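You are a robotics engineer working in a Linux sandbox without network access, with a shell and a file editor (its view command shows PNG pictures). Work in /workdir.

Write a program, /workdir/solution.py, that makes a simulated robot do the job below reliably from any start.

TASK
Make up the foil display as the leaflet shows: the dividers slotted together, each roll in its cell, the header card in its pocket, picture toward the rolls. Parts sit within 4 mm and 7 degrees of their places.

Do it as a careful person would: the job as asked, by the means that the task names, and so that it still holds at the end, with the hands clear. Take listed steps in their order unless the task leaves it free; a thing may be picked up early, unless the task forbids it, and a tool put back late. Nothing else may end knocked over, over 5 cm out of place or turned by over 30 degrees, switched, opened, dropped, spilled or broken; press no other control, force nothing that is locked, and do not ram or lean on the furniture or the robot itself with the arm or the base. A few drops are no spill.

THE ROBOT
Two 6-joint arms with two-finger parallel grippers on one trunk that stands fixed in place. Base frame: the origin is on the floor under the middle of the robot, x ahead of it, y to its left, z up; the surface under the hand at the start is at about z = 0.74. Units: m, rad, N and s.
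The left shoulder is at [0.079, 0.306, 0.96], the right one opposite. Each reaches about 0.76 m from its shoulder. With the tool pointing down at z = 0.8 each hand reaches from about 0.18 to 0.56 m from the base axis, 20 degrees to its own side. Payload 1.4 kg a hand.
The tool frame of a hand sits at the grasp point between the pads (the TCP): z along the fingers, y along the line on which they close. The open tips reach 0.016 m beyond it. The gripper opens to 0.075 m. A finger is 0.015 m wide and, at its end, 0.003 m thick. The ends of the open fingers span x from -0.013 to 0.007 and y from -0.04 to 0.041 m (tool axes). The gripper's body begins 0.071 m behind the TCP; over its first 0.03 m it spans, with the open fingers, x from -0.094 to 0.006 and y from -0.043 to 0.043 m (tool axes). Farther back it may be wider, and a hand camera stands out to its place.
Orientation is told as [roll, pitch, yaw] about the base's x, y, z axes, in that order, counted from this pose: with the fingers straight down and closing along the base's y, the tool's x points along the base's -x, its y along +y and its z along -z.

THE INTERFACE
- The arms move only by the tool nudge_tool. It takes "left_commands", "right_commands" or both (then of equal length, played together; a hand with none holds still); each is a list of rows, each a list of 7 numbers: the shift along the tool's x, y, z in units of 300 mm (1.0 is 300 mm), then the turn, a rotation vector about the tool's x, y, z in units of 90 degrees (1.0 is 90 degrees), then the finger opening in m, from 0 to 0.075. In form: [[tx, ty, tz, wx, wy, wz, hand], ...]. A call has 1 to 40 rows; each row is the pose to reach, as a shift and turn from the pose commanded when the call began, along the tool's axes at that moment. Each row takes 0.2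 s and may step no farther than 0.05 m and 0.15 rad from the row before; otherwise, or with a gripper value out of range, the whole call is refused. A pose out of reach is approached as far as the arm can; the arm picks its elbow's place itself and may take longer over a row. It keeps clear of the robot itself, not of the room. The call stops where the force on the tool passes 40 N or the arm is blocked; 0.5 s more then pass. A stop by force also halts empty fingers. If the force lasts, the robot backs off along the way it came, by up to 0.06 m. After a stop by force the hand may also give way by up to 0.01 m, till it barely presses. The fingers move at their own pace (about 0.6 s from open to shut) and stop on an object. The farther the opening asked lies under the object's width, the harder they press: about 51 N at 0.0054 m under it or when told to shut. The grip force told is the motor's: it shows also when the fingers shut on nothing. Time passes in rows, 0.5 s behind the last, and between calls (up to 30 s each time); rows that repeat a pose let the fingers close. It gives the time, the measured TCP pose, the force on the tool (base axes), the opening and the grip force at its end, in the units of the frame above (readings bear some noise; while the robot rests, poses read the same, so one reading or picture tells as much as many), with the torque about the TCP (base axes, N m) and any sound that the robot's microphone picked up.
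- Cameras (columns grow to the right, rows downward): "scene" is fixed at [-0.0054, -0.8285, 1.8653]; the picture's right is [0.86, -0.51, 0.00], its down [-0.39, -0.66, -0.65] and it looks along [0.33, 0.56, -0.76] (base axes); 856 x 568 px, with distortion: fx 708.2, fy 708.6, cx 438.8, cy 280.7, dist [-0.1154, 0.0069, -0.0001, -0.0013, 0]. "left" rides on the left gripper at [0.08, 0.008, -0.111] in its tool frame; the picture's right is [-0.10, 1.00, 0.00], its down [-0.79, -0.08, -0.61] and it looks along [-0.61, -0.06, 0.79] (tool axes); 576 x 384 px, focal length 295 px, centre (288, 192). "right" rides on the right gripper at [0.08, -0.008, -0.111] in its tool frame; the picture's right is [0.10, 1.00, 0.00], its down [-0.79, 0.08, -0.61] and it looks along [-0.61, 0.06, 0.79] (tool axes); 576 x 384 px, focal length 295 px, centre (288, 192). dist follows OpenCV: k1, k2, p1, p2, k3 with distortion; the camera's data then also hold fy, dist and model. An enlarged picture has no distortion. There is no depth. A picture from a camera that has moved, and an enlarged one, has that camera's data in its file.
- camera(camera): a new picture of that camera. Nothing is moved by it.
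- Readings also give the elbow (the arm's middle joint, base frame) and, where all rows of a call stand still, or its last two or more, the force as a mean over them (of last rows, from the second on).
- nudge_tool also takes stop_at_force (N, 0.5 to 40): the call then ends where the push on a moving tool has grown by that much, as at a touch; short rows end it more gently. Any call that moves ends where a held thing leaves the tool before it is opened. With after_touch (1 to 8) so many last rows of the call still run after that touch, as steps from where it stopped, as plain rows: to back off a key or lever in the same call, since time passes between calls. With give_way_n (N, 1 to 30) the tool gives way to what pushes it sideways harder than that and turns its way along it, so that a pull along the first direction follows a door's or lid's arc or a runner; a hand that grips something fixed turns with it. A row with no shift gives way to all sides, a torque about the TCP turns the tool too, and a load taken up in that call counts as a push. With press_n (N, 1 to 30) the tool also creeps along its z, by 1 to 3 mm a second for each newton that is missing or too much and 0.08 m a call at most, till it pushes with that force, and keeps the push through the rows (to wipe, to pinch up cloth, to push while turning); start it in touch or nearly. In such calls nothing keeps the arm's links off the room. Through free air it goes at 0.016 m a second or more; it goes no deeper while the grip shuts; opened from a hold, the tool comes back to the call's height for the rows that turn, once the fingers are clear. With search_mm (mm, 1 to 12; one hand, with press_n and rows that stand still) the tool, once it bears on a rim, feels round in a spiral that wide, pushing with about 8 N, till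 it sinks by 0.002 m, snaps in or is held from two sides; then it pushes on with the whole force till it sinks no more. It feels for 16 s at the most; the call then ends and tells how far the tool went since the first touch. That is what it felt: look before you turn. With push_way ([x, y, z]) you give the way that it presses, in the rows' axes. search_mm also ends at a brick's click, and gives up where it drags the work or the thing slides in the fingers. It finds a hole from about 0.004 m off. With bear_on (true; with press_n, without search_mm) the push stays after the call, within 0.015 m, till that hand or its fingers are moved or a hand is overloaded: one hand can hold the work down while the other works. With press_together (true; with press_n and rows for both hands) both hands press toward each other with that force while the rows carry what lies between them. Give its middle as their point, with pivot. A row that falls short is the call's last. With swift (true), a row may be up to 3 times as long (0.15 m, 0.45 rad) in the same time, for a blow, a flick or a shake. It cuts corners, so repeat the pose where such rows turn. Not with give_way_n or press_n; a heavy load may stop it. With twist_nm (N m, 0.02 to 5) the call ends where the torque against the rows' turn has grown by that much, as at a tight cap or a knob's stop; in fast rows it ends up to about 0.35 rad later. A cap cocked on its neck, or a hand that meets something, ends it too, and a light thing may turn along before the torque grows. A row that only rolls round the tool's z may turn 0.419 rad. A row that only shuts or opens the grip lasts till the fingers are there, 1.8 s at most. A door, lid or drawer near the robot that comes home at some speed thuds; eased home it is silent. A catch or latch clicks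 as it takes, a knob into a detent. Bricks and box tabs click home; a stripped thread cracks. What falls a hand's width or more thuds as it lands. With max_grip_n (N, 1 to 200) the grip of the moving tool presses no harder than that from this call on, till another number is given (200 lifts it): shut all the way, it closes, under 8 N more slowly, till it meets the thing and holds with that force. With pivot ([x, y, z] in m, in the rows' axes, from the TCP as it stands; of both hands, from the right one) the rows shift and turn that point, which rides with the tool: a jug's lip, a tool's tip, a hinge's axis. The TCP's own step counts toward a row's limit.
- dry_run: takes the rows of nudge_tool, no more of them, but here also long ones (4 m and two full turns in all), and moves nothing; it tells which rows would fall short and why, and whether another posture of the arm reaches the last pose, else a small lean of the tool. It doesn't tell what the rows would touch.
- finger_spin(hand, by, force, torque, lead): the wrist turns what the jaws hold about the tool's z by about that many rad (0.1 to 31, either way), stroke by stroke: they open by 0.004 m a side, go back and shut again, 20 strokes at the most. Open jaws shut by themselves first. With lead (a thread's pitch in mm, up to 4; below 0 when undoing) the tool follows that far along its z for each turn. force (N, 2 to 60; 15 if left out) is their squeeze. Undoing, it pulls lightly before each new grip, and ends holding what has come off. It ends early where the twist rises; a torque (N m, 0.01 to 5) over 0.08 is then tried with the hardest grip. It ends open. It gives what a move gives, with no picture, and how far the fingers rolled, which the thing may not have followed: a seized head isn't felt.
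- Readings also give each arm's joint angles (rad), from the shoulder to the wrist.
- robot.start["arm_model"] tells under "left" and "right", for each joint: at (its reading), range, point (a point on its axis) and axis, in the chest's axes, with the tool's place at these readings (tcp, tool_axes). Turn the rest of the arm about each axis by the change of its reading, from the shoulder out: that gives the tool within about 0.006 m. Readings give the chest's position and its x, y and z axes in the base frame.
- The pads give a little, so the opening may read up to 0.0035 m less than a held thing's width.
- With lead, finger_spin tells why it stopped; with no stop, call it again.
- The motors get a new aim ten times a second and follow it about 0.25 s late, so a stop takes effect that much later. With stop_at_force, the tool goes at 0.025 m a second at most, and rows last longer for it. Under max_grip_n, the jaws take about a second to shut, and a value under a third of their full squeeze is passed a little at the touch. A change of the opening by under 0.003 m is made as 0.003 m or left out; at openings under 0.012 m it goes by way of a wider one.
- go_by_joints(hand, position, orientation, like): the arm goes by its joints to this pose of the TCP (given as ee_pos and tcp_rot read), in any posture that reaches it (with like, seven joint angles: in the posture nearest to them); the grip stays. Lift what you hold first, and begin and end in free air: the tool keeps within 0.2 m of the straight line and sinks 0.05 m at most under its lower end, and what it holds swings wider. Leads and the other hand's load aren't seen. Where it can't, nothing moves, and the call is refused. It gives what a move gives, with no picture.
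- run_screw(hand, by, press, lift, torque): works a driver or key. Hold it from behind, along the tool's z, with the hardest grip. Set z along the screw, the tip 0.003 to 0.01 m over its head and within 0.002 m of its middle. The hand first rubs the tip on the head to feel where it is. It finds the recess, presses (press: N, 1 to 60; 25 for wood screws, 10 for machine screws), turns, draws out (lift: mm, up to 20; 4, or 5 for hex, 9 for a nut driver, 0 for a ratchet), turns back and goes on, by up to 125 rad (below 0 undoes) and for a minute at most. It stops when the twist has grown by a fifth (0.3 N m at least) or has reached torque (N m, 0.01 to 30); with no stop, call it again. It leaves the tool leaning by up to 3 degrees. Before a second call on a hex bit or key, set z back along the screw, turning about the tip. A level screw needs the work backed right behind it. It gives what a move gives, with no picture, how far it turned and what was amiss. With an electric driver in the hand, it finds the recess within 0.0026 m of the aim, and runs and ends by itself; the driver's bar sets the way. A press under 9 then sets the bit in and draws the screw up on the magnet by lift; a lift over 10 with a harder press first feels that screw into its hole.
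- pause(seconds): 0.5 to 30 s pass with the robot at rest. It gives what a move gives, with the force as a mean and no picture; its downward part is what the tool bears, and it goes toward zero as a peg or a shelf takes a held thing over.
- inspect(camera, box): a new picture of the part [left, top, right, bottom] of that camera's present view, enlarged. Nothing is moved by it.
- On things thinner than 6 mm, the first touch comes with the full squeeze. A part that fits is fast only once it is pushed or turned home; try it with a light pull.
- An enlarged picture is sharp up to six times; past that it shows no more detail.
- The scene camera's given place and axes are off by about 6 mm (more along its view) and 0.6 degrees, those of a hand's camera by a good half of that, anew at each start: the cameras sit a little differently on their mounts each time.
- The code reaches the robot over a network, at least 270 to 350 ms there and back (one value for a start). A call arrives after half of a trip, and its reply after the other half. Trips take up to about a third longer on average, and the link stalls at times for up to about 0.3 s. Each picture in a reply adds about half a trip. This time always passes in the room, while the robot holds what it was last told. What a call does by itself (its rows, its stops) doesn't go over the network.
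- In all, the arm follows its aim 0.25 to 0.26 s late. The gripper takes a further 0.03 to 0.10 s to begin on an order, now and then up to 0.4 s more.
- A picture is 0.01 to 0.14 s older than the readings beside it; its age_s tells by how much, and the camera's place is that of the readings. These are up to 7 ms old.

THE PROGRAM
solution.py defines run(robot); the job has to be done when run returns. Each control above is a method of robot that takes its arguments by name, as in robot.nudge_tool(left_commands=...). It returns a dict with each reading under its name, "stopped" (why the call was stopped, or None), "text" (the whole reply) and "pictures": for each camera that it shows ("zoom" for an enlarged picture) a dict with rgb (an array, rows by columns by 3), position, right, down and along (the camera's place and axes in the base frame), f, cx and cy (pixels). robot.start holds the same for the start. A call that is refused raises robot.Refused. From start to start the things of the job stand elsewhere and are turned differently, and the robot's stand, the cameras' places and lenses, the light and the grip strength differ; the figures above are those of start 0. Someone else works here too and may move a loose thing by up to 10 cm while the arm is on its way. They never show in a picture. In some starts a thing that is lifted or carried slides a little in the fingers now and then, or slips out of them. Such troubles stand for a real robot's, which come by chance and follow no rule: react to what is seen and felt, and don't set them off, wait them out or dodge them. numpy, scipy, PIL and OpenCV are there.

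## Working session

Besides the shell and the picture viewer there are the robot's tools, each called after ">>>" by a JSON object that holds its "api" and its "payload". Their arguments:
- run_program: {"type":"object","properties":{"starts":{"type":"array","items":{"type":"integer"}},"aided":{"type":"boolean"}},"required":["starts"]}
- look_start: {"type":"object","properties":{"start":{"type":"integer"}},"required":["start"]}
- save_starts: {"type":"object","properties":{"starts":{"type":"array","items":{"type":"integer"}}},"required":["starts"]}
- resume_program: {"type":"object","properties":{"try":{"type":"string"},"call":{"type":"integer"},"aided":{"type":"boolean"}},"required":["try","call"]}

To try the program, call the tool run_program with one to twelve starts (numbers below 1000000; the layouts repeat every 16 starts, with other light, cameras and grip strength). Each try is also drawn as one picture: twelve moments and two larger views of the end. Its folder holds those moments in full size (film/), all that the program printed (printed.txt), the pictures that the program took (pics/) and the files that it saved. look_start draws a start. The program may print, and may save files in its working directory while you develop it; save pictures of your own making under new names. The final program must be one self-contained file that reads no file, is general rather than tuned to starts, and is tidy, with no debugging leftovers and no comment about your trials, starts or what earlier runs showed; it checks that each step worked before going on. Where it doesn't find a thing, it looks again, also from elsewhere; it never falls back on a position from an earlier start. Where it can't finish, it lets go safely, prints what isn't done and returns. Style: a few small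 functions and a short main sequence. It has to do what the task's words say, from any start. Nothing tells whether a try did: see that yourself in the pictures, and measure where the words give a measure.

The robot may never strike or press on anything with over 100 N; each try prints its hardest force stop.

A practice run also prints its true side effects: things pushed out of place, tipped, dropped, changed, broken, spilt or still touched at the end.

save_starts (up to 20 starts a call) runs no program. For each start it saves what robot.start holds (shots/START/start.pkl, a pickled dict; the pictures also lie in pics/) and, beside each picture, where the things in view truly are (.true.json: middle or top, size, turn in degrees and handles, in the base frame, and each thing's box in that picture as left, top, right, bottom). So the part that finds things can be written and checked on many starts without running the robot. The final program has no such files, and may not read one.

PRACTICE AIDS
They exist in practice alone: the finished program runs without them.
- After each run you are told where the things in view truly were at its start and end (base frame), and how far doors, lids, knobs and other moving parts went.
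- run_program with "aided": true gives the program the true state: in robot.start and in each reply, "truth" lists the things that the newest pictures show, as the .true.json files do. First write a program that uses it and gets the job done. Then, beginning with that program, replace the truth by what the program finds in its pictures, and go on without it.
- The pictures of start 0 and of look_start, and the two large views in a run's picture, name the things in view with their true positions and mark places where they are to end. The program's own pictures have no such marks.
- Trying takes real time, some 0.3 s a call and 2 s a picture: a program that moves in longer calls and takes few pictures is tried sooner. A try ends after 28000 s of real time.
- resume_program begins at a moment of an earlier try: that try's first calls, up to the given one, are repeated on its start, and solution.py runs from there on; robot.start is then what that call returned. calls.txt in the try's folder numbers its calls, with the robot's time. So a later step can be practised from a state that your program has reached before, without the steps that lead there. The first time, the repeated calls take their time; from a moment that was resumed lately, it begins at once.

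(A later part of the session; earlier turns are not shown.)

```bash
cd /workdir; cat src/e_bench.py src/h_job.py src/z_main.py src/a_geometry.py
```

```text
# ---------------------------------------------------------------- the bench

class Bench:
    """The arms and all that is known of the things on the table."""

    def __init__(self, robot):
        self.robot = robot
        self.left, self.right = Arm(robot, "left"), Arm(robot, "right")
        self.left.partner, self.right.partner = self.right, self.left
        self.box, self.rest, self.card = make_box(), make_rest(), make_card()
        self.dividers = [make_divider(f"divider {index + 1}", index < 2) for index in range(4)]
        self.rolls = [make_roll(colour) for colour in COLOURS]
        for index, part in enumerate(self.dividers + [self.card]):
            part.holder, part.place = self.rest, pose(45 * index - 90, 0, 6, yaw=-90)
        self.homes = {}

    def things(self):
        """Every thing whose pose is known."""
        every = [self.box, self.rest, self.card] + self.dividers + self.rolls
        return [thing for thing in every if getattr(thing.holder or thing, "place", True) is not None]

    def group(self, base):
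        """A base with the parts that stand in it, each with its place."""
        parts = self.dividers + self.rolls + [self.card]
        return [(base, np.eye(4))] + [(part, part.place) for part in parts if part.holder is base]

    def scene(self, *without):
        return [(thing, thing.pose) for thing in self.things() if thing not in without]

    def look(self, arm, points=None, window=None):
        """A picture by that arm's camera, enlarged on the points or on a window of pixels."""
        camera = arm.pose @ arm.mount
        if points is not None:
            seen = apply(inv(camera), points)
            pixels = arm.focal * seen[:, :2] / np.maximum(seen[:, 2:], 1) + arm.centre
            low = np.clip(pixels.min(0) - 15, 0, [480, 320])
            window = np.r_[low, np.clip(pixels.max(0) + 15, low + [96, 64], [576, 384])]
        if window is None:
            picture = self.robot.camera(camera=arm.name)["pictures"][arm.name]
        else:
            picture = self.robot.inspect(camera=arm.name, box=[int(edge) for edge in window])["pictures"]["zoom"]
        return View(picture, camera, self.left.hulls() + self.right.hulls())


def split_scene(bench, base, where, rolls):
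    """A thing with its dividers and these rolls, and all the other things, as they would lie with it at where."""
    group = [(body, place) for body, place in bench.group(base) if body in [base] + bench.dividers + rolls]
    others = [] if base.place is None else bench.scene(*dict(group))
    return group, [(body, where @ inv(base.pose) @ at) for body, at in others]


def match(bench, view, base, guess, doubt, **options):
    """Fits a thing to a view. Rolls have play, and serve only for a first fit of the box that they fill."""
    filling = bench.rolls * all(roll.holder is base for roll in bench.rolls)
    group, others = split_scene(bench, base, guess, filling)
    where, share = fit([view], group, guess, doubt, others, **options)
    if filling:
        group, others = split_scene(bench, base, where, [])
        where, own = fit_edges([view], group, where, levelled(where), (6, 6, 2.5, 0.6, 0.6, 1.5), others, (7, 4, 3))
        share = (share + own) / 2
    return where, share


def sight(bench, view, thing, guess, doubt):
    """Where the view shows a thing that should be near the guess."""
    where, share = match(bench, view, thing, guess, doubt)
    if share < 0.5:
        raise Trouble(f"the {thing.name} is not where it was")
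    return where


def hunt(bench, arm, base):
    """Searches the table for the box or the rest, from one place after another."""
    across = 0 if base is bench.box else 250
    places = [(x, y + across) for x, y in ((480, 0), (390, 0), (560, 0), (450, 110), (450, -110))]
    arm.opening = 75
    for x, y in places if base.place is None else [base.pose[:2, 3]] + places:
        target = np.array([x, y, TABLE + 20])
        arm.travel(arm.vantage(target, 440, arm.azimuth(target), 15))
        view = bench.look(arm)
        guess, score = search(view, bench.group(base), (270, 700, across - 200, across + 200), range(-64, 65, 8))
        if score > 0.45:
            where, share = max((match(bench, view, base, start, (12, 12, 15, 4, 4, 5), enough=0.8)
                                for start in (guess, guess @ pose(yaw=-90 * np.sign(bearing(guess[:, 0]))))),
                               key=lambda result: result[1])
            if share > 0.55:
                return base.put(where)
    raise Trouble(f"the {base.name} is not to be seen")


def find_fingertips(views, mount):
    """The rays to the two open fingertips, which are what stays dark in all of the views."""
    grey, rays = np.max([view.rgb.mean(2) for view in views], 0), []
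    for centre in views[0].pixels(apply(inv(mount), FINGERTIPS)):
        grid = centre + np.stack(np.meshgrid(*[np.arange(-40, 40, 0.25)] * 2), -1)
        patch = np.uint8(np.minimum(sample(grey, grid), np.percentile(grey, 30)))
        labels = cv2.connectedComponents(cv2.threshold(patch, 0, 1, cv2.THRESH_BINARY_INV | cv2.THRESH_OTSU)[1])[1]
        rows, columns = np.nonzero(labels == np.bincount(labels[labels > 0]).argmax())
        apex = grid[rows, columns][rows < rows.min() + 12].mean(0)
        rays.append(views[0].rays(apex))
    return np.array(rays)


def solve_offsets(bench, sightings, mounts, fingertips):
    """Sets the joint offsets, camera mounts and box pose that best explain the sightings; gives the worst miss."""
    first = bench.box.pose

    def misses(values):
        bench.box.put(pose(*(first[:2, 3] + 50 * values[:2]), TABLE, bearing(first[:, 0]) + 10 * values[2]))
        rows = []
        for arm, own in zip(mounts, values[3:].reshape(-1, 12)):
            arm.set_offsets(own[:6] * [1, 1, 1.2, 4, 3, 3])
            arm.mount = mounts[arm] @ from_step(own[6:] * [3, 3, 5, 0.35, 0.35, 0.35])
            if arm in fingertips:
                seen = apply(inv(arm.mount), FINGERTIPS)
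                rows.append((seen / seen[:, 2:] - fingertips[arm]).ravel() / 0.002)
        for arm, angles, seen in sightings:
            where = arm.pose_at(angles) @ arm.mount @ seen
            rows.append(step_between(bench.box.pose, where) / [1, 1, 1, 0.3, 0.3, 0.3])
        return np.concatenate([values] + rows)

    values = least_squares(misses, np.zeros(3 + 12 * len(mounts)), ftol=1e-3).x
    return np.abs(misses(values)[len(values):]).max()


def calibrate(bench):
    """Learns where the hands truly are by looking at the box from many postures."""
    mounts = {arm: arm.mount for arm in (bench.right, bench.left)}
    for _ in range(3):
        sightings, fingertips = [], {}
        for arm in mounts:
            arm.partner.park()
            hunt(bench, arm, bench.box)
            views = []
            for turn, tilt, distance in ((0, 25, 420), (45, 20, 360), (40, 5, 330), (0, 40, 420), (0, 5, 330),
                                         (-50, 5, 330), (-35, 25, 380)):
                target = bench.box.pose[:3, 3] + [0, 0, 20]
                arm.travel(arm.vantage(target, distance, arm.azimuth(target) + turn * arm.side, tilt))
                views.append(bench.look(arm, window=(144, 0, 432, 192)))
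                where, share = fit(views[-1:], bench.group(bench.box), bench.box.pose, (12, 12, 12, 3, 3, 3),
                                   enough=0.8, tries=16)
                if share > 0.65:
                    sightings.append((arm, arm.angles, inv(views[-1].camera) @ where))
                    solve_offsets(bench, sightings, mounts, fingertips)
            fingertips[arm] = find_fingertips(views, mounts[arm])
        enough = all(sum(sighting[0] is arm for sighting in sightings) >= 4 for arm in mounts)
        if enough and solve_offsets(bench, sightings, mounts, fingertips) < 5:
            return
    raise Trouble("the hands could not be calibrated")



# ---------------------------------------------------------------- the job

def take_stock(bench, job, is_thorough):
    """After a mishap: lifts the hands and finds the things anew."""
    part, near = job.part, job.arm.pose[:2, 3]
    if part.holder is job.arm and not job.arm.holds(part):
        part.put(None)
    for arm in (job.arm, job.arm.partner):
        if part.holder is not arm:
            let_go(arm, min(arm.width + 10, 75) if arm.opening == 0 else arm.opening)
        arm.park()
    idle = job.arm.partner
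    hunt(bench, idle, bench.box)
    if part.holder is job.arm:
        if not part.is_round or norm(step_between(inv(job.grip), part.place)) < 14:
            return
        idle.park()
        set_down(bench, job)
        job.arm.park()
    if part.holder is not bench.rest:
        check_seat(bench, job, find(bench, idle, bench.box, (25, -25)))
    if not part.is_round:
        idle.park()
        hunt(bench, bench.left, bench.rest)
    elif not job.is_done:
        part.put(None)
        survey(bench)
    if part.place is None or part.holder is None and is_thorough:
        seek(bench, part, near)


def complete(bench, jobs, job):
    for attempt in range(6):
        try:
            if attempt:
                take_stock(bench, job, attempt % 2 == 0)
            if not job.is_done:
                arrange(bench, jobs)
                if job.part.holder is not job.arm:
                    pick_up(bench, job)
                put_in(bench, job)
        except Trouble as trouble:
            print(f"Trying again: {trouble}.")
            say('TROUBLE', trouble)
        if job.is_done:
            return
    raise Trouble(f"the {job.part.name} could not be put in")


def check_again(bench, job):
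    """A last look at a part that was in, now that the box has been pushed."""
    if job.is_done:
        views = find(bench, bench.left, bench.box, (25, -25))
        job.is_done = False
        check_seat(bench, job, views)


def clear_up(bench, jobs):
    """Empties the hands, puts back what was drawn up and parks the arms; says what of that fails."""
    steps = [(set_down, bench, job) for job in jobs if job.part.holder is job.arm] + [(bench.right.park,)]
    steps += [(push_back, bench, base) for base in bench.homes]
    steps += [(check_again, bench, jobs[-1]), (bench.left.park,), (bench.right.park,)]
    for step, *arguments in steps:
        try:
            step(*arguments)
        except (Trouble, bench.robot.Refused) as trouble:
            print(f"Not done: {trouble}.")


def run(robot):
    bench = Bench(robot)
    jobs = list_jobs(bench)
    try:
        calibrate(bench)
        hunt(bench, bench.left, bench.rest)
        bench.homes = {base: levelled(base.pose) for base in (bench.rest, bench.box)}
        bench.left.park()
        survey(bench)
        for arm, own_jobs in itertools.groupby(jobs, lambda job: job.arm):
            arm.partner.park()
            for job in own_jobs:
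                say('JOB', job.part.name)
                complete(bench, jobs, job)
    except (Trouble, robot.Refused) as trouble:
        print(f"Stopped: {trouble}.")
    clear_up(bench, jobs)
    missing = [job.part.name for job in jobs if not job.is_done]
    print(f"Not put in: {', '.join(missing)}." if missing else "The display is made up.")
"""Makes up the foil display: dividers, rolls, header card.

The hand cameras find each thing by fitting a block model of it to the edges in
the picture. One hand carries a part while the other looks on, and the part is
steered into its seat as both cameras see it against the box.
Lengths are in mm, angles in degrees, and poses are 4 x 4 matrices.
"""
import contextlib
import heapq
import itertools

import cv2
import numpy as np
from numpy.linalg import inv, norm
from scipy.optimize import least_squares
from scipy.spatial.distance import cdist
from scipy.spatial.transform import Rotation

TABLE = 740.0


class Trouble(Exception):
    """A step that could not be done."""


# ---------------------------------------------------------------- geometry

def rigid(axes, place):
    matrix = np.eye(4)
    matrix[:3, :3], matrix[:3, 3] = axes, place
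    return matrix


def pose(x=0, y=0, z=0, yaw=0, pitch=0, roll=0):
    turn = Rotation.from_euler("xyz", [roll, pitch, yaw], degrees=True)
    return rigid(turn.as_matrix(), [x, y, z])


def from_step(step):
    """The pose for a shift and a rotation vector."""
    return rigid(Rotation.from_rotvec(step[3:], degrees=True).as_matrix(), step[:3])


def step_between(a, b):
    """The shift and rotation vector from a to b, along a's axes."""
    change = inv(a) @ b
    return np.r_[change[:3, 3], Rotation.from_matrix(change[:3, :3]).as_rotvec(degrees=True)]


def between(a, b, share):
    return a @ from_step(share * step_between(a, b))


def apply(matrix, points):
    return np.asarray(points) @ matrix[:3, :3].T + matrix[:3, 3]


def bearing(vector):
    return np.degrees(np.arctan2(vector[1], vector[0]))


def levelled(where):
    """The pose set flat on the table."""
    return pose(*where[:2, 3], TABLE, bearing(where[:, 0]))


def corners(x0, x1, y0, y1, z0, z1):
    return np.array(list(itertools.product((x0, x1), (y0, y1), (z0, z1))), float)


DOWN = pose(pitch=180)


def hand_pose(x, y, z, yaw=0, tilt=0):
    """A tool pose with the fingers down, tilted so that they point toward yaw."""
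    return pose(x, y, z, yaw, -tilt) @ DOWN
```

```bash
cd /workdir; cat src/f_plan.py; cat dev/hook.py; cat mk.sh mkfinal.sh
```

```text
def look_around(bench, near):
    """Views of the table from one place after another, the nearest first."""
    places = ((400, -200), (540, -150), (540, -330), (330, -330), (330, -80), (580, 0), (450, -450),
              (380, 130), (500, 270))
    for x, y in sorted(places, key=lambda place: norm(np.subtract(place, near))):
        yield view_of(bench, np.array([x, y, TABLE + 64]), 380)


def view_of(bench, target, distance, turn=0):
    """A view of the target by the hand on whose side it lies, steep where the robot's stand would hide it."""
    arm = bench.left if target[1] > 40 else bench.right
    arm.partner.park()
    arm.opening = 75
    arm.travel(arm.vantage(target, distance, arm.azimuth(target) + turn, min(10 + abs(turn) / 3, target[0] / 4 - 70)))
    return bench.look(arm)


def survey(bench):
    """Finds the rolls that stand on the table."""
    best = {roll: 0.15 for roll in bench.rolls if roll.holder is None}
    for roll in best:
        roll.put(None)
    for view in itertools.islice(look_around(bench, (430, -220)), 7):
        for roll, (score, where) in zip(bench.rolls, spot_rolls(view, (230, 800, -520, 160))):
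            if score > best.get(roll, np.inf):
                best[roll] = score
                roll.put(where)
        if min(best.values(), default=1) > 0.45:
            return


def seek(bench, part, near):
    """Finds a part however it lies: first by its colour, then by its edges as seen from two sides."""
    part.put(None)
    tried = []
    for view in look_around(bench, near):
        for spot in stray_spots(view, stray_colour(view, part, bench.scene())):
            if all(norm(spot - old) > 50 for old in tried):
                tried.append(spot)
                views = [view_of(bench, spot, 300, turn) for turn in (-40, 40)]
                colours = [stray_colour(view, part, bench.scene()) for view in views]
                where, share = max((fit(views, [(part, pose(*-part.middle))], guess @ pose(*part.middle),
                                        (5, 5, 5, 8, 8, 8), bench.scene(), tries=4)
                                    for guess in stray_poses(views, colours, part, spot)), key=lambda result: result[1])
                say('seek', part.name, spot, '%.2f' % share, where[:3, 3], where[:3, 2] * 10, truth(part.name.split()[0]))
                if share > 0.5:
                    return part.put(where @ pose(*-part.middle))


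def find(bench, arm, base, turns=(0,)):
    """Takes new looks at the box or the rest, near where it is thought to be; gives them in one frame."""
    target, views = base.pose[:3, 3] + [0, 0, 20], []
    arm.opening = 75
    for turn in turns:
        arm.travel(arm.vantage(target, 380, arm.azimuth(target) + turn, 20))
        views.append(bench.look(arm, apply(base.pose, 1.5 * base.corners)))
        where = sight(bench, views[-1], base, base.pose, (12, 12, 5, 1.5, 1.5, 6))
        if len(views) == 1:
            base.put(levelled(where))
        views[-1].camera = base.pose @ inv(where) @ views[-1].camera
    return views


# ---------------------------------------------------------------- planning

ROLL_OPENING, ROLL_GRIP, CARD_GRIP, SLOT_PLAY = 54, 37, 95, 7


def fingers_at(x, y, z, yaw=0, tilt=20):
    """The tool pose that has its fingertips at this point."""
    return hand_pose(x, y, z, yaw, tilt) @ pose(z=-16)


class Job:
    """How a part goes into the box.

    seat is its pose in the box and grip the tool's pose on the part. The other poses count from
    the seat: the part is first looked at in entry, is steered to within play of start, and then
    goes through the stages, after each of which it has to be seen within leeway of its way.
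    """

    def __init__(self, part, arm, seat, grip, entry, start, play, stages, leeway):
        self.part, self.arm, self.seat, self.grip = part, arm, seat, grip
        self.entry, self.start, self.play, self.stages = entry, start, play, stages
        self.leeway, self.is_done = leeway, False

    def can_seat(self, box, span=503):
        steps = (np.eye(4), pose(z=13) @ self.entry)
        return all(self.arm.reaches(box @ self.seat @ step @ self.grip, span) for step in steps)


def on_corner(corner, x, y, z, lean):
    """The pose of a flat part that leans, with its lowest corner at x, y, z."""
    return pose(x, y, z, pitch=lean * np.sign(corner)) @ pose(-corner)


def divider_job(bench, index):
    """One corner dips in first and is drawn against the wall, so that the other end clears the far wall."""
    aside = PITCH / 2 * (-1) ** index
    seat = pose(MIDDLE + aside, 0, FLOOR, yaw=-90) if index < 2 else pose(MIDDLE, -aside, FLOOR)
    way = [on_corner(-62, x, 0, z, lean) for x, z, lean in (
        (-60.5, 35 if index < 2 else 41, 4), (-60.5, 29, 4), (-66, 28, 4), (-65.5, 22.5, 4), (-62.5, 20, 1.5))]
    stages = [way[1:], [pose(z=10)], [pose(z=-1)]]
    return Job(bench.dividers[index], bench.left, seat, fingers_at(0, 0, 18), pose(z=15) @ way[0],
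               way[0], 1.1, stages, (5, 4, 3.5))


def roll_job(bench, index):
    """The roll is held by its upper half, and slides the last of the way by itself."""
    seat = pose(MIDDLE + PITCH * (1 - index // 3), PITCH * (1 - index % 3), FLOOR, yaw=45)
    return Job(bench.rolls[index], bench.right, seat, fingers_at(0, 0, ROLL_GRIP, tilt=40), pose(z=73),
               pose(z=43), 1.1, [[pose(z=30)], [pose(z=21)]], (12, 12, 6))


def card_job(bench):
    """One corner is set down behind the rolls and slid into the pocket, and is then drawn against its end."""
    way = [on_corner(61.5, *place) for place in (
        (58, -3.7, 43, 3.5), (58, -3.7, 31, 3.5), (58, 4.5, 28.5, 3.5), (58, 1, 26, 3.5),
        (65, 1.5, 26, 3.5), (64.5, 1, 22.5, 3.5), (62.5, 0.5, 19, 1))]
    return Job(bench.card, bench.left, pose(64.8, 0, FLOOR, yaw=-90), fingers_at(0, 0, CARD_GRIP, tilt=25),
               pose(0, 12, 8) @ way[0], way[0], 1.9, [way[1:4], way[4:], [pose(z=-1)]], (6, 5.5, 3.5))


def list_jobs(bench):
    """The leaflet's steps."""
    return ([divider_job(bench, index) for index in range(4)] + [roll_job(bench, index) for index in range(9)]
            + [card_job(bench)])


def above(thing, where, grip, gap):
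    """The gripping pose, raised till the fingertips are gap above the top of a thing that stands there."""
    depth = apply(where, thing.corners)[:, 2].max() - apply(where @ grip, [0, 0, 16])[2]
    return pose(z=depth + gap) @ where @ grip


def can_take(arm, thing, where, grip, span=503):
    return arm.reaches(where @ grip, span) and arm.reaches(above(thing, where, grip, 20), span)


def plan_rest(bench, job):
    """The place, along its own length, to which the rest has to be drawn for the card to be in reach."""
    for pull, tilt in sorted(itertools.product(range(0, 200, 10), (25, 20, 10, 0)), key=lambda p: p[0] - 3 * p[1]):
        where, job.grip = levelled(bench.rest.pose) @ pose(-pull), fingers_at(0, 0, CARD_GRIP, tilt=tilt)
        on_table = apply(where, bench.rest.corners)[:, 0].min() > 225
        if on_table and can_take(job.arm, job.part, where @ job.part.place, job.grip, 490):
            return where
    raise Trouble("the header card cannot be brought within reach")


def plan_box(bench, jobs, others, turns):
    """The cheapest way for the box, past the other things, to a place at which all these jobs are in reach."""
    start = levelled(bench.box.pose)
    points = np.vstack([apply(thing.pose, thing.points[::3]) for thing in others])
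    steps = [(np.array(step), norm(np.multiply(step, [1, 1, 2])))
             for step in itertools.product((-10, 0, 10), (-10, 0, 10), turns)]
    queue, ways = [(0, (0, 0, 0), None)], {None: []}
    while queue:
        cost, move, last = heapq.heappop(queue)
        if move in ways:
            continue
        where = pose(*move[:2]) @ start @ pose(yaw=move[2])
        ways[move] = ways[last] + [where]
        outside = np.abs(apply(inv(where), points)[:, :2]) - bench.box.corners[-1, :2]
        room = (norm(np.maximum(outside, 0), axis=1) + np.minimum(outside.max(1), 0)).min()
        if room > 15 and all(job.can_seat(where, 488) for job in reversed(jobs)):
            return ways[move]
        if where[0, 3] > 345 and -20 <= move[2] <= 60 and cost < 700:
            for step, length in steps:
                heapq.heappush(queue, (cost + length * (1 + np.exp((15 - room) / 5)), tuple(move + step), move))
    raise Trouble("the box cannot be brought within reach")


def room_for(points, things):
    """How far, up to 10 mm, the points stay from the things and the table."""
    near = [thing for thing in things if norm(thing.pose[:2, 3] - points[:, :2].mean(0)) < 280]
    return min([thing.distance(points) for thing in near] + [points[:, 2].min() - TABLE, 10])


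def plan_drag(bench, jobs):
    """An empty hand, what it holds the box by (a wall, or a full box's middle roll), its grip, and its way."""
    box, sides = bench.box, [side for side in (1, -1) if bench.rolls[4 - side].holder is not bench.box]
    others = [other for other in bench.things() if box not in (other, other.holder)]
    thing, way = box if sides else bench.rolls[4], plan_box(bench, jobs, others, (-5, 0, 5) if sides else [0])
    holds = [(-48, 64.6 * side, 16, 0) for side in sides] or [(0, 0, 52, -90), (0, 0, 52, 0)]
    places, options = [where @ inv(box.pose) @ thing.pose for where in way], []
    for arm, tilt, hold in itertools.product((bench.left, bench.right), (25, 18, 40, 10), holds):
        grip, hand = fingers_at(*hold, tilt), hand_points(22)
        reached = list(itertools.takewhile(lambda place: can_take(arm, thing, place, grip, 505), places))
        if arm.opening and len(reached) > 1:
            room = min(room_for(apply(place @ grip, hand), others) for place in reached[::3] + reached[-1:])
            options.append((room + 10 * len(reached) / len(way), arm, thing, grip, way[:len(reached)]))
    if not options:
        raise Trouble("the box is out of reach")
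    return max(options, key=lambda option: option[0])[1:]


def plan_roll(bench, job):
    """Sets the job's grip, and turns the round roll's frame, so that the hand has reach and room."""
    roll, arm, box, hand = job.part, job.arm, levelled(bench.box.pose), hand_points(ROLL_OPENING)
    others, options = [thing for thing in bench.things() if thing is not roll], []
    for tilt in range(20, 56, 5):
        job.grip = fingers_at(0, 0, ROLL_GRIP, tilt=tilt)
        at_seat = apply(box @ job.seat @ job.stages[-1][-1] @ job.grip, hand)
        room = room_for(at_seat, [thing for thing in others if thing.is_round and thing.holder is None])
        for turn in range(-70, 71, 10) if job.can_seat(box, 495) else ():
            where = pose(*roll.pose[:2, 3], TABLE, arm.azimuth(roll.pose[:, 3]) + turn)
            if can_take(arm, roll, where, job.grip, 497):
                lens = above(roll, where, job.grip, 27) @ arm.mount[:, 3]
                view = room_for(np.linspace(lens[:3], apply(where, roll.middle), 20), others)
                clear = min(room, room_for(apply(where @ job.grip, hand), others))
                merit = clear + 0.1 * view - 0.25 * tilt - 0.04 * abs(turn)
                options.append((merit, job.grip, where))
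    if not options:
        raise Trouble(f"the {roll.name} is out of reach")
    _, job.grip, where = max(options, key=lambda option: option[0])
    roll.put(where)


def standing_tilt(grip):
    """The tool's tilt at which a roll, held by its sides in that grip, stands upright."""
    return (bearing(grip[2, [2, 0]]) + 90) % 180 - 90


def plan_rescue(bench, roll):
    """The arm, opening and grip with which to take a fallen roll, and the tilt at which it then stands, if any."""
    middle, axis = apply(roll.pose, roll.middle), roll.pose[:3, 2] * np.sign(roll.pose[2, 2])
    others, options = [thing for thing in bench.things() if thing is not roll], []
    for arm, turn, tilt, along in itertools.product((bench.right, bench.left), range(-112, 113, 4),
                                                    (-35, -15, 0, 15, 30, 50), (0, 18)):
        tool = hand_pose(*middle + along * axis, arm.azimuth(middle) + turn, tilt) @ pose(z=-11)
        grip, skew = inv(roll.pose) @ tool, abs(axis @ tool[:3, 1])
        opening = ROLL_OPENING if skew < 0.036 else 75 if skew > 0.995 and not along else None
        if opening and can_take(arm, roll, roll.pose, grip, 500):
            upright = standing_tilt(grip) if opening < 75 and -44 < standing_tilt(grip) < 59 else None
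            room = min(room_for(apply(tool, hand_points(opening)), others), 6)
            merit = room + 4 * (upright is not None) - 0.15 * along - 0.01 * abs(turn) - 5 * skew * (opening < 75)
            options.append((merit, arm, opening, grip, upright))
    if not options:
        raise Trouble(f"the {roll.name} lies out of reach")
    return max(options, key=lambda option: option[0])[1:]


def plan_set_down(bench, arm, roll, grip, upright):
    """The tool pose that sets a held roll on the nearest roomy spot, upright or else lying."""
    others, hand = [thing for thing in bench.things() if thing is not roll], hand_points(75)
    tilt = upright
    if upright is None:
        tilt = (bearing(inv(grip)[[2, 0], 2]) % 180 - 90) * (abs(grip[2, 1]) < 0.5)
    options = []
    for x, y, turn in itertools.product(range(310, 500, 30), range(-400, 121, 30), range(-100, 101, 25)):
        tool = hand_pose(x, y, 0, arm.azimuth([x, y]) + turn, tilt)
        tool[2, 3] = TABLE + 2 - apply(tool @ inv(grip), roll.points)[:, 2].min()
        if all(arm.reaches(pose(z=lift) @ tool, 495) for lift in (0, 80)):
            gap = min(min(thing.distance(tool[None, :3, 3]) for thing in others), 75 if upright is not None else 130)
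            options.append((gap - 0.1 * norm((tool - roll.pose)[:2, 3]) - 0.05 * abs(turn), tool))
    for _, tool in sorted(options, key=lambda option: -option[0]):
        if room_for(apply(tool, hand), others) > 3:
            return tool
    raise Trouble(f"there is no room to stand the {roll.name} up")


def push_stances(bench, base, way):
    """Openings and tool poses for a push along x on a wall at x = 0: with both fingertips, or the side of one."""
    height, lean = (8, 0) if base is bench.rest else (22, 15)
    sideways = [(6, pose(-9, 0, height, pitch=-lean) @ fingers_at(0, 0, 0, yaw, tilt))
                for tilt in (15, 0) for yaw in (-90, 90)]
    if base is bench.rest:
        return sideways
    return [(50, fingers_at(-7, 0, 24, tilt=tilt)) for tilt in (45, 35, 25)] + sideways * int(way == 0)


def strokes(bench, base, gap):
    """The pushes that would narrow the gap, the best first: the base's new pose, the opening and the tool's stops."""
    sideways = abs(gap[1]) > 22 or gap[0] < 22 and base is bench.box
    for axis, aside in itertools.product((1, 0) if sideways else (0,), (0, -10, 10, -20, 20)):
        shift = np.copysign(max(abs(gap[axis]), 20), gap[axis]) * np.eye(2)[axis]
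        turn = np.clip(gap[5], -0.35 * norm(shift), 0.35 * norm(shift))
        goal, way = base.pose @ pose(*shift, yaw=turn), bearing(shift)
        wall = pose(MIDDLE * axis, yaw=way) @ pose(-base.corners[:, axis].max(), aside - 40 * turn / norm(shift))
        for opening, stance in push_stances(bench, base, way):
            start, touch = base.pose @ wall @ pose(-15) @ stance, wall @ stance
            yield goal, opening, [pose(z=60) @ start, start, base.pose @ touch, pose(z=3) @ goal @ touch]


def plan_push(bench, base, gap):
    """A stroke that meets nothing else, the header card least of all, and the arm for it."""
    others = [thing for thing in bench.things() if base not in (thing, thing.holder) or thing is bench.card]
    for (goal, opening, stops), arm in itertools.product(strokes(bench, base, gap), (bench.left, bench.right)):
        if arm.opening and all(arm.reaches(stop) for stop in stops):
            room = min(room_for(apply(stop, hand_points(opening)), others) for stop in stops[:3])
            loose = [thing for thing in others if thing.holder is not base]
            passes = room_for(apply(goal @ pose(z=10), base.points), loose) > 5
            if room > (8 if base is bench.box else 4) and passes and "would meet" not in arm.hindrance(stops):
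                return arm, opening, stops, goal
    raise Trouble(f"the {base.name} cannot be pushed back")

# ---- development hooks
import pickle, time, traceback
np.set_printoptions(precision=1,suppress=True,linewidth=200)
_LOG=[];_TXT=open('log.txt','w');_STATE={'call':0,'truth':{}}
def say(*a):
    print('[%d]'%_STATE['call'],*a,file=_TXT,flush=True)
class _Robot:
    def __init__(s,r): s.r=r;s.start=r.start;s.Refused=r.Refused
    def __getattr__(s,n):
        f=getattr(s.r,n)
        def g(**k):
            _snap();o=f(**k);_STATE['call']+=1
            if o.get('truth'): _STATE['truth']=o['truth']
            if n in('camera','inspect') and 'arms' in _STATE:
                p=list(o['pictures'].values())[0];a=_STATE['arms'][k['camera']]
                d=step_between(a.reading@a._m0,camera_pose(p))
                if norm(d)>2.5: say('  drift',d)
            if 'clock' in o: _STATE['reply']=o
            odd=[l for l in o['text'].split('\n') if n=='nudge_tool' and not l.startswith(('clock','left_','right_','chest','left joints','right joints','stops so far'))]
            if odd or o.get('stopped'): say('TEXT',o.get('stopped'),odd)
            return o
        return g
_View_init=View.__init__
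def _vi(s,picture,camera,hulls):
    _View_init(s,picture,camera,hulls);s.id=len(_LOG)
    _LOG.append(dict(rgb=cv2.imencode('.jpg',picture['rgb'],[cv2.IMWRITE_JPEG_QUALITY,97,cv2.IMWRITE_JPEG_SAMPLING_FACTOR,cv2.IMWRITE_JPEG_SAMPLING_FACTOR_444])[1],f=picture['f'],cx=picture['cx'],cy=picture['cy'],camera=camera,hulls=hulls,truth=_STATE['truth'],call=_STATE['call'],fits=[]))
View.__init__=_vi
_fit=fit
def fit(views,group,guess,doubt,others=(),**k):
    t=time.time();w,q=_fit(views,group,guess,doubt,others,**k)
    say('fit',group[0][0].name,[v.id for v in views],'q %.2f'%q,'moved',step_between(guess,w),'%.1fs'%(time.time()-t))
    _LOG[views[0].id]['fits'].append(dict(views=[(v.id,v.camera) for v in views],group=[(b.name,p) for b,p in group],guess=guess,doubt=doubt,others=[(b.name,p) for b,p in others],where=w,q=q))
    return w,q
_search=search
def search(*a):
    w,s=_search(*a);say('search',a[1][0][0].name,a[0].id,'%.2f'%s,w[:2,3],'%.0f'%bearing(w[:,0]));return w,s
_solve=solve_offsets
def solve_offsets(bench,sightings,mounts,tips):
    t=time.time();m=_solve(bench,sightings,mounts,tips)
    if len(tips)==2:
        say('calib miss %.1f n %d %.1fs'%(m,len(sightings),time.time()-t),'box',bench.box.pose[:2,3],'%.1f'%bearing(bench.box.pose[:,0]))
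        for a in mounts: say('   ',a.name,a.offsets,'mount',(a.mount-mounts[a])[:3,3],step_between(mounts[a],a.mount)[3:])
        pickle.dump(([(a.name,q,s) for a,q,s in sightings],{a.name:m for a,m in mounts.items()},{a.name:t for a,t in tips.items()}),open('calib.pkl','wb'))
    return m
_run=run
def run(robot):
    try: _run(_Robot(robot))
    except Exception: say(traceback.format_exc());print(traceback.format_exc()[-700:])
    finally: _snap();pickle.dump(_SNAPS,open('states.pkl','wb'));pickle.dump(_LOG,open('views.pkl','wb'));_TXT.close()
_follow=Arm.follow
def _fo(s,goals,**k):
    j0=s.joints.copy();o=_follow(s,goals,**k);m=step_between(goals[-1],s.pose)
    if norm(m[:3])>12 or norm(m[3:])>3.5 or _STATE.get('verbose'):
        j,sp=s.angles_for(goals[-1])
        say('  mv',s.name[0],len(goals),'to',goals[-1][:3,3],'miss',s.pose[:3,3]-goals[-1][:3,3],'dj',s.joints-j,'span %.0f'%sp,'F',np.array(_STATE['reply'][s.name+'_ft_force']),'w %.1f'%s.width,*(['j',j] if norm(m[:3])>8 else []))
    return o
Arm.follow=_fo
_Arm_init=Arm.__init__
def _ai(s,robot,name):
    _Arm_init(s,robot,name);s._m0=s.mount.copy();_STATE.setdefault('arms',{})[name]=s
Arm.__init__=_ai
# state snapshots for resuming
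_SNAPS={}
def _snap():
    b=_STATE.get('bench');J=_STATE.get('jobs')
    if b is None or J is None: return
    T=[b.box,b.rest,b.card]+b.dividers+b.rolls
    _SNAPS[_STATE['call']]=dict(arms={a.name:(a.offsets.copy(),a.mount.copy(),a.slack,a.opening,a.command) for a in(b.left,b.right)},
        things={t.name:(t.holder and t.holder.name,t.place) for t in T},jobs=[(j.grip,j.is_done) for j in J],homes={k.name:v for k,v in b.homes.items()})
def restore(robot,run,call):
    st=dict(robot.start);st['pictures']={n:robot.r.camera(camera=n)['pictures'][n] for n in('left','right')};robot.start=st
    b=Bench(robot);J=list_jobs(b);s=pickle.load(open(f'/workdir/runs/{run}/states.pkl','rb'))[call];_STATE['call']=call+2
    T={t.name:t for t in [b.box,b.rest,b.card,b.left,b.right]+b.dividers+b.rolls}
    for a in(b.left,b.right): o,a.mount,a.slack,a.opening,a.command=s['arms'][a.name];a.set_offsets(o)
    for n,(h,p) in s['things'].items(): T[n].holder,T[n].place=T.get(h),p
    for j,(g,d) in zip(J,s['jobs']): j.grip,j.is_done=g,d
    b.homes={T[k]:v for k,v in s.get('homes',{}).items()}
    return b,J
_list_jobs=list_jobs
def list_jobs(b):
    _STATE['bench']=b;_STATE['jobs']=_list_jobs(b);return _STATE['jobs']
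def truth(*names):
    return [(t['name'][:9],np.round(np.array(t['centre'])*1e3),t['yaw'],t['tilt']) for t in _STATE['truth'] if any(n in t['name'] for n in names)]
def restore_old(robot,run,done):
    st=dict(robot.start);st['pictures']={n:robot.r.camera(camera=n)['pictures'][n] for n in('left','right')};robot.start=st
    b=Bench(robot);J=list_jobs(b);S,M,F=pickle.load(open(f'/workdir/runs/{run}/calib.pkl','rb'));A={'left':b.left,'right':b.right}
    S=[(A[n],q,s) for n,q,s in S];b.box.put(levelled(tool_at(S[0][0].side,S[0][1])@M[S[0][0].name]@S[0][2]))
    solve_offsets(b,S,{A[n]:m for n,m in M.items()},{A[n]:m for n,m in F.items()})
    for j in J[:done]: j.is_done=True;j.part.holder,j.part.place=b.box,j.seat
    return b,J
_hind=Arm.hindrance
def _hi(s,stops):
    r=_hind(s,stops)
    if r: say('HIND',s.name,len(stops),s.aim[:3,3],stops[-1][:3,3],r[:150])
    return r
Arm.hindrance=_hi
_post=Watcher.plan_post
def _pp(s,box,target,yaw):
    p=_post(s,box,target,yaw);j=s.job
    w=np.vstack([j.arm.outline(box@j.seat@pose(z=z)@j.grip) for z in(0,j.entry[2,3]+15)])
    say('post',p[:3,3],'dist %.0f turn %.0f gap %.0f'%(norm((p@s.arm.mount)[:3,3]-target),bearing(p[:,2])-yaw,cdist(s.arm.outline(p),w).min()));return p
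Watcher.plan_post=_pp
#!/bin/bash
cat /workdir/src/[a-y]_*.py ${1:-/workdir/src/z_main.py} /workdir/dev/hook.py > /workdir/solution.py
python3 -m py_compile /workdir/solution.py
#!/bin/bash
cat /workdir/src/[a-z]_*.py | grep -v '^ *say(' > /workdir/solution.py
python3 -m py_compile /workdir/solution.py
```

```bash
cd /workdir; sed -n '/^class Watcher/,/def views/p' tmp/src_v7/g_work.py; grep -n "def take_post\|def has_room" -A22 tmp/src_v7/*.py | head -80; cat tmp/w3.py; cat tmp/w2.py; ls runs | tail -30
```

```text
class Watcher:
    """The idle arm, posted to see a seat from the side of the hand that works there.

    The hand that holds the tall card cannot see the box, so the card is watched from two posts.
    Each post is kept with the box's pose as it is seen from there.
    """

    def __init__(self, bench, job):
        self.bench, self.job, self.arm = bench, job, job.arm.partner
        box = levelled(bench.box.pose)
        yaw = bearing((box @ job.seat)[:, 0]) - 90 * self.arm.side
        yaw += np.clip(self.arm.azimuth(box[:, 3]) - yaw, -15, 15)
        stands = (([45, 0, 30], 65), ([10, -15, 30], 0)) if job.part is bench.card else (([0, 0, 30], 0),)
        self.posts = [[self.take_post(box, apply(box, target), yaw + turn), box] for target, turn in stands]

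    def take_post(self, box, target, yaw):
        self.arm.opening, job = 75, self.job
        nearer = pose(-8, 12 * self.arm.side) @ box @ job.seat @ job.grip
        for distance, outward in ((430, 0), (430, 15), (430, 30), (470, 30)):
            post = self.arm.vantage(target, distance, yaw - outward * self.arm.side, 28)
            self.arm.travel(post)
            if job.arm.has_room([pose(z=z) @ nearer for z in (job.entry[2, 3] + 25, -5)]):
                break
        return post

    def views(self):
tmp/src_v7/d_arm.py:124:    def has_room(self, goals):
tmp/src_v7/d_arm.py-125-        return "would meet" not in self.robot.dry_run(**self.rows(goals))["text"]
tmp/src_v7/d_arm.py-126-
tmp/src_v7/d_arm.py-127-    def follow(self, goals, **options):
tmp/src_v7/d_arm.py-128-        """Runs through tool poses, one a row; gives the robot's report if it did not get through."""
tmp/src_v7/d_arm.py-129-        for first in range(0, len(goals), 40):
tmp/src_v7/d_arm.py-130-            reply = self.robot.nudge_tool(**self.rows(goals[first:first + 40]), **options)
tmp/src_v7/d_arm.py-131-            self.read(reply)
tmp/src_v7/d_arm.py-132-            if reply["stopped"] or "out of reach" in reply["text"]:
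tmp/src_v7/d_arm.py-133-                self.command = self.reading
tmp/src_v7/d_arm.py-134-                if "left the tool" in reply["text"]:
tmp/src_v7/d_arm.py-135-                    raise Trouble(f"something slipped from the {self.name} hand")
tmp/src_v7/d_arm.py-136-                return reply["text"]
tmp/src_v7/d_arm.py-137-            self.command = self.command_for(goals[:first + 40][-1])
tmp/src_v7/d_arm.py-138-        return ""
tmp/src_v7/d_arm.py-139-
tmp/src_v7/d_arm.py-140-    def move(self, *stops, pace=30, **options):
tmp/src_v7/d_arm.py-141-        """Goes along straight lines through the stops, at pace mm a row, and comes to rest."""
tmp/src_v7/d_arm.py-142-        goals = [self.aim]
tmp/src_v7/d_arm.py-143-        for stop in stops:
tmp/src_v7/d_arm.py-144-            start, step = goals[-1], step_between(goals[-1], stop)
tmp/src_v7/d_arm.py-145-            count = int(max(norm(step[:3]) / pace, norm(step[3:]) / min(pace / 2, 6)) + 0.999)
tmp/src_v7/d_arm.py-146-            goals += [between(start, stop, (row + 1) / count) for row in range(count)]
--
tmp/src_v7/g_work.py:114:    def take_post(self, box, target, yaw):
tmp/src_v7/g_work.py-115-        self.arm.opening, job = 75, self.job
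tmp/src_v7/g_work.py-116-        nearer = pose(-8, 12 * self.arm.side) @ box @ job.seat @ job.grip
tmp/src_v7/g_work.py-117-        for distance, outward in ((430, 0), (430, 15), (430, 30), (470, 30)):
tmp/src_v7/g_work.py-118-            post = self.arm.vantage(target, distance, yaw - outward * self.arm.side, 28)
tmp/src_v7/g_work.py-119-            self.arm.travel(post)
tmp/src_v7/g_work.py-120-            if job.arm.has_room([pose(z=z) @ nearer for z in (job.entry[2, 3] + 25, -5)]):
tmp/src_v7/g_work.py-121-                break
tmp/src_v7/g_work.py-122-        return post
tmp/src_v7/g_work.py-123-
tmp/src_v7/g_work.py-124-    def views(self):
tmp/src_v7/g_work.py-125-        """Two views, brought into one frame by the box that both show."""
tmp/src_v7/g_work.py-126-        bench, box, job, views = self.bench, self.bench.box, self.job, []
tmp/src_v7/g_work.py-127-        field = np.vstack([corners(-75, 75, -70, 70, 0, 110), apply(job.seat @ job.start, job.part.corners)])
tmp/src_v7/g_work.py-128-        if len(self.posts) == 1:
tmp/src_v7/g_work.py-129-            views.append(bench.look(job.arm, apply(box.pose, field)))
tmp/src_v7/g_work.py-130-            box.put(sight(bench, views[0], box, box.pose, (5, 5, 4, 1.5, 1.5, 1.5)))
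tmp/src_v7/g_work.py-131-        self.posts.reverse()
tmp/src_v7/g_work.py-132-        for post in self.posts:
tmp/src_v7/g_work.py-133-            if norm(step_between(self.arm.aim, post[0])) > 10:
tmp/src_v7/g_work.py-134-                self.arm.travel(post[0])
tmp/src_v7/g_work.py-135-            views.append(bench.look(self.arm, apply(post[1], field)))
tmp/src_v7/g_work.py-136-            post[1] = sight(bench, views[-1], box, post[1], (6, 6, 5, 1.5, 1.5, 1.5))
from lay2 import *
Arm.travel=lambda s,*a,**k:None
for i in map(int,sys.argv[1:]):
    b=truth_bench(i);J=list_jobs(b);r0=b.rest.pose
    r=plan_rest(b,J[-1]);b.rest.put(r@pose(-5*(norm(r-r0)>5)))
    if not all(j.can_seat(b.box.pose,497) for j in J):
        arm,thing,grip,W=plan_drag(b,J);b.box.put(W[-1])
    box=b.box.pose;o='';t0=time.time()
    for j in J:
        if j.part.is_round:
            for t in range(20,56,5):
                j.grip=fingers_at(0,0,ROLL_GRIP,tilt=t)
                if j.can_seat(box,495):break
        W=Watcher(b,j);w=np.vstack([j.arm.outline(box@j.seat@pose(z=z)@j.grip) for z in(0,j.entry[2,3]+15)])
        for p,_ in W.posts: o+=' %d/%d'%(cdist(W.arm.outline(p),w).min(),bearing((inv(box@j.seat)@p)[:,2]))
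    print(i,box[:2,3],'%.0f'%bearing(box[:,0]),o,'%.1fs'%(time.time()-t0),flush=True)
from lay2 import *
from scipy.spatial.distance import cdist
def forearm(arm,tool):
    j=joints_for(arm.side,tool)[0]
    el=pose(60,300*arm.side,960,yaw=-arm.side*j[0])@pose(20,pitch=j[1])@pose(0,0,UPPER_ARM,pitch=j[2]-90)
    return apply(el,np.linspace([60,0,60],[245,0,60],10))
H=hand_points(75)[::3]
def gap(a,ta,b,tb):
    ha,hb,fa,fb=apply(ta,H),apply(tb,hand_points(30)[::3]),forearm(a,ta),forearm(b,tb)
    return cdist(ha,hb).min(),min(cdist(ha,fb).min(),cdist(fa,hb).min())
for i in map(int,sys.argv[1:]):
    b=truth_bench(i);J=list_jobs(b)
    r0=b.rest.pose
    r=plan_rest(b,J[-1]);b.rest.put(r@pose(-5*(norm(r-r0)>5)))
    arm,thing,grip,W=plan_drag(b,J);b.box.put(W[-1]);box=b.box.pose
    print(i,box[:2,3],'%.0f'%bearing(box[:,0]))
    for j in [J[k] for k in(0,1,2,4,7,10,11,13)]:
        w=j.arm.partner
        if j.part.is_round:
            for t in range(20,56,5):
                j.grip=fingers_at(0,0,ROLL_GRIP,tilt=t)
                if j.can_seat(box,495):break
        yaw=bearing((box@j.seat)[:,0])-90*w.side;yaw+=np.clip(w.azimuth(box[:,3])-yaw,-15,15)
        for target,turn in (([45,0,30],65),([10,-15,30],0)) if j.part is b.card else (([0,0,30],0),):
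            o=[]
            for d,out in((430,0),(430,15),(430,30),(470,0),(470,15),(470,30),(430,45),(380,30)):
                try: p=w.vantage(apply(box,target),d,yaw+turn-out*w.side,28)
                except Trouble: o.append('   --   ');continue
                g=np.min([gap(w,p,j.arm,box@j.seat@pose(z=z)@j.grip) for z in(0,j.entry[2,3]+15)],0)
                o.append('%3d/%3d '%tuple(g))
            print('   %-10s'%j.part.name[:10],*o)
043_start33
043_start38
043_start42
044_start30
044_start35
044_start37
044_start39
044_start42
044_start57
045_start48
045_start49
045_start50
045_start52
045_start54
045_start55
045_start56
045_start59
045_start60
045_start61
045_start62
045_start63
046_start62
047_start48
047_start54
047_start59
047_start62
047_start66
047_start70
047_start73
047_start78
```

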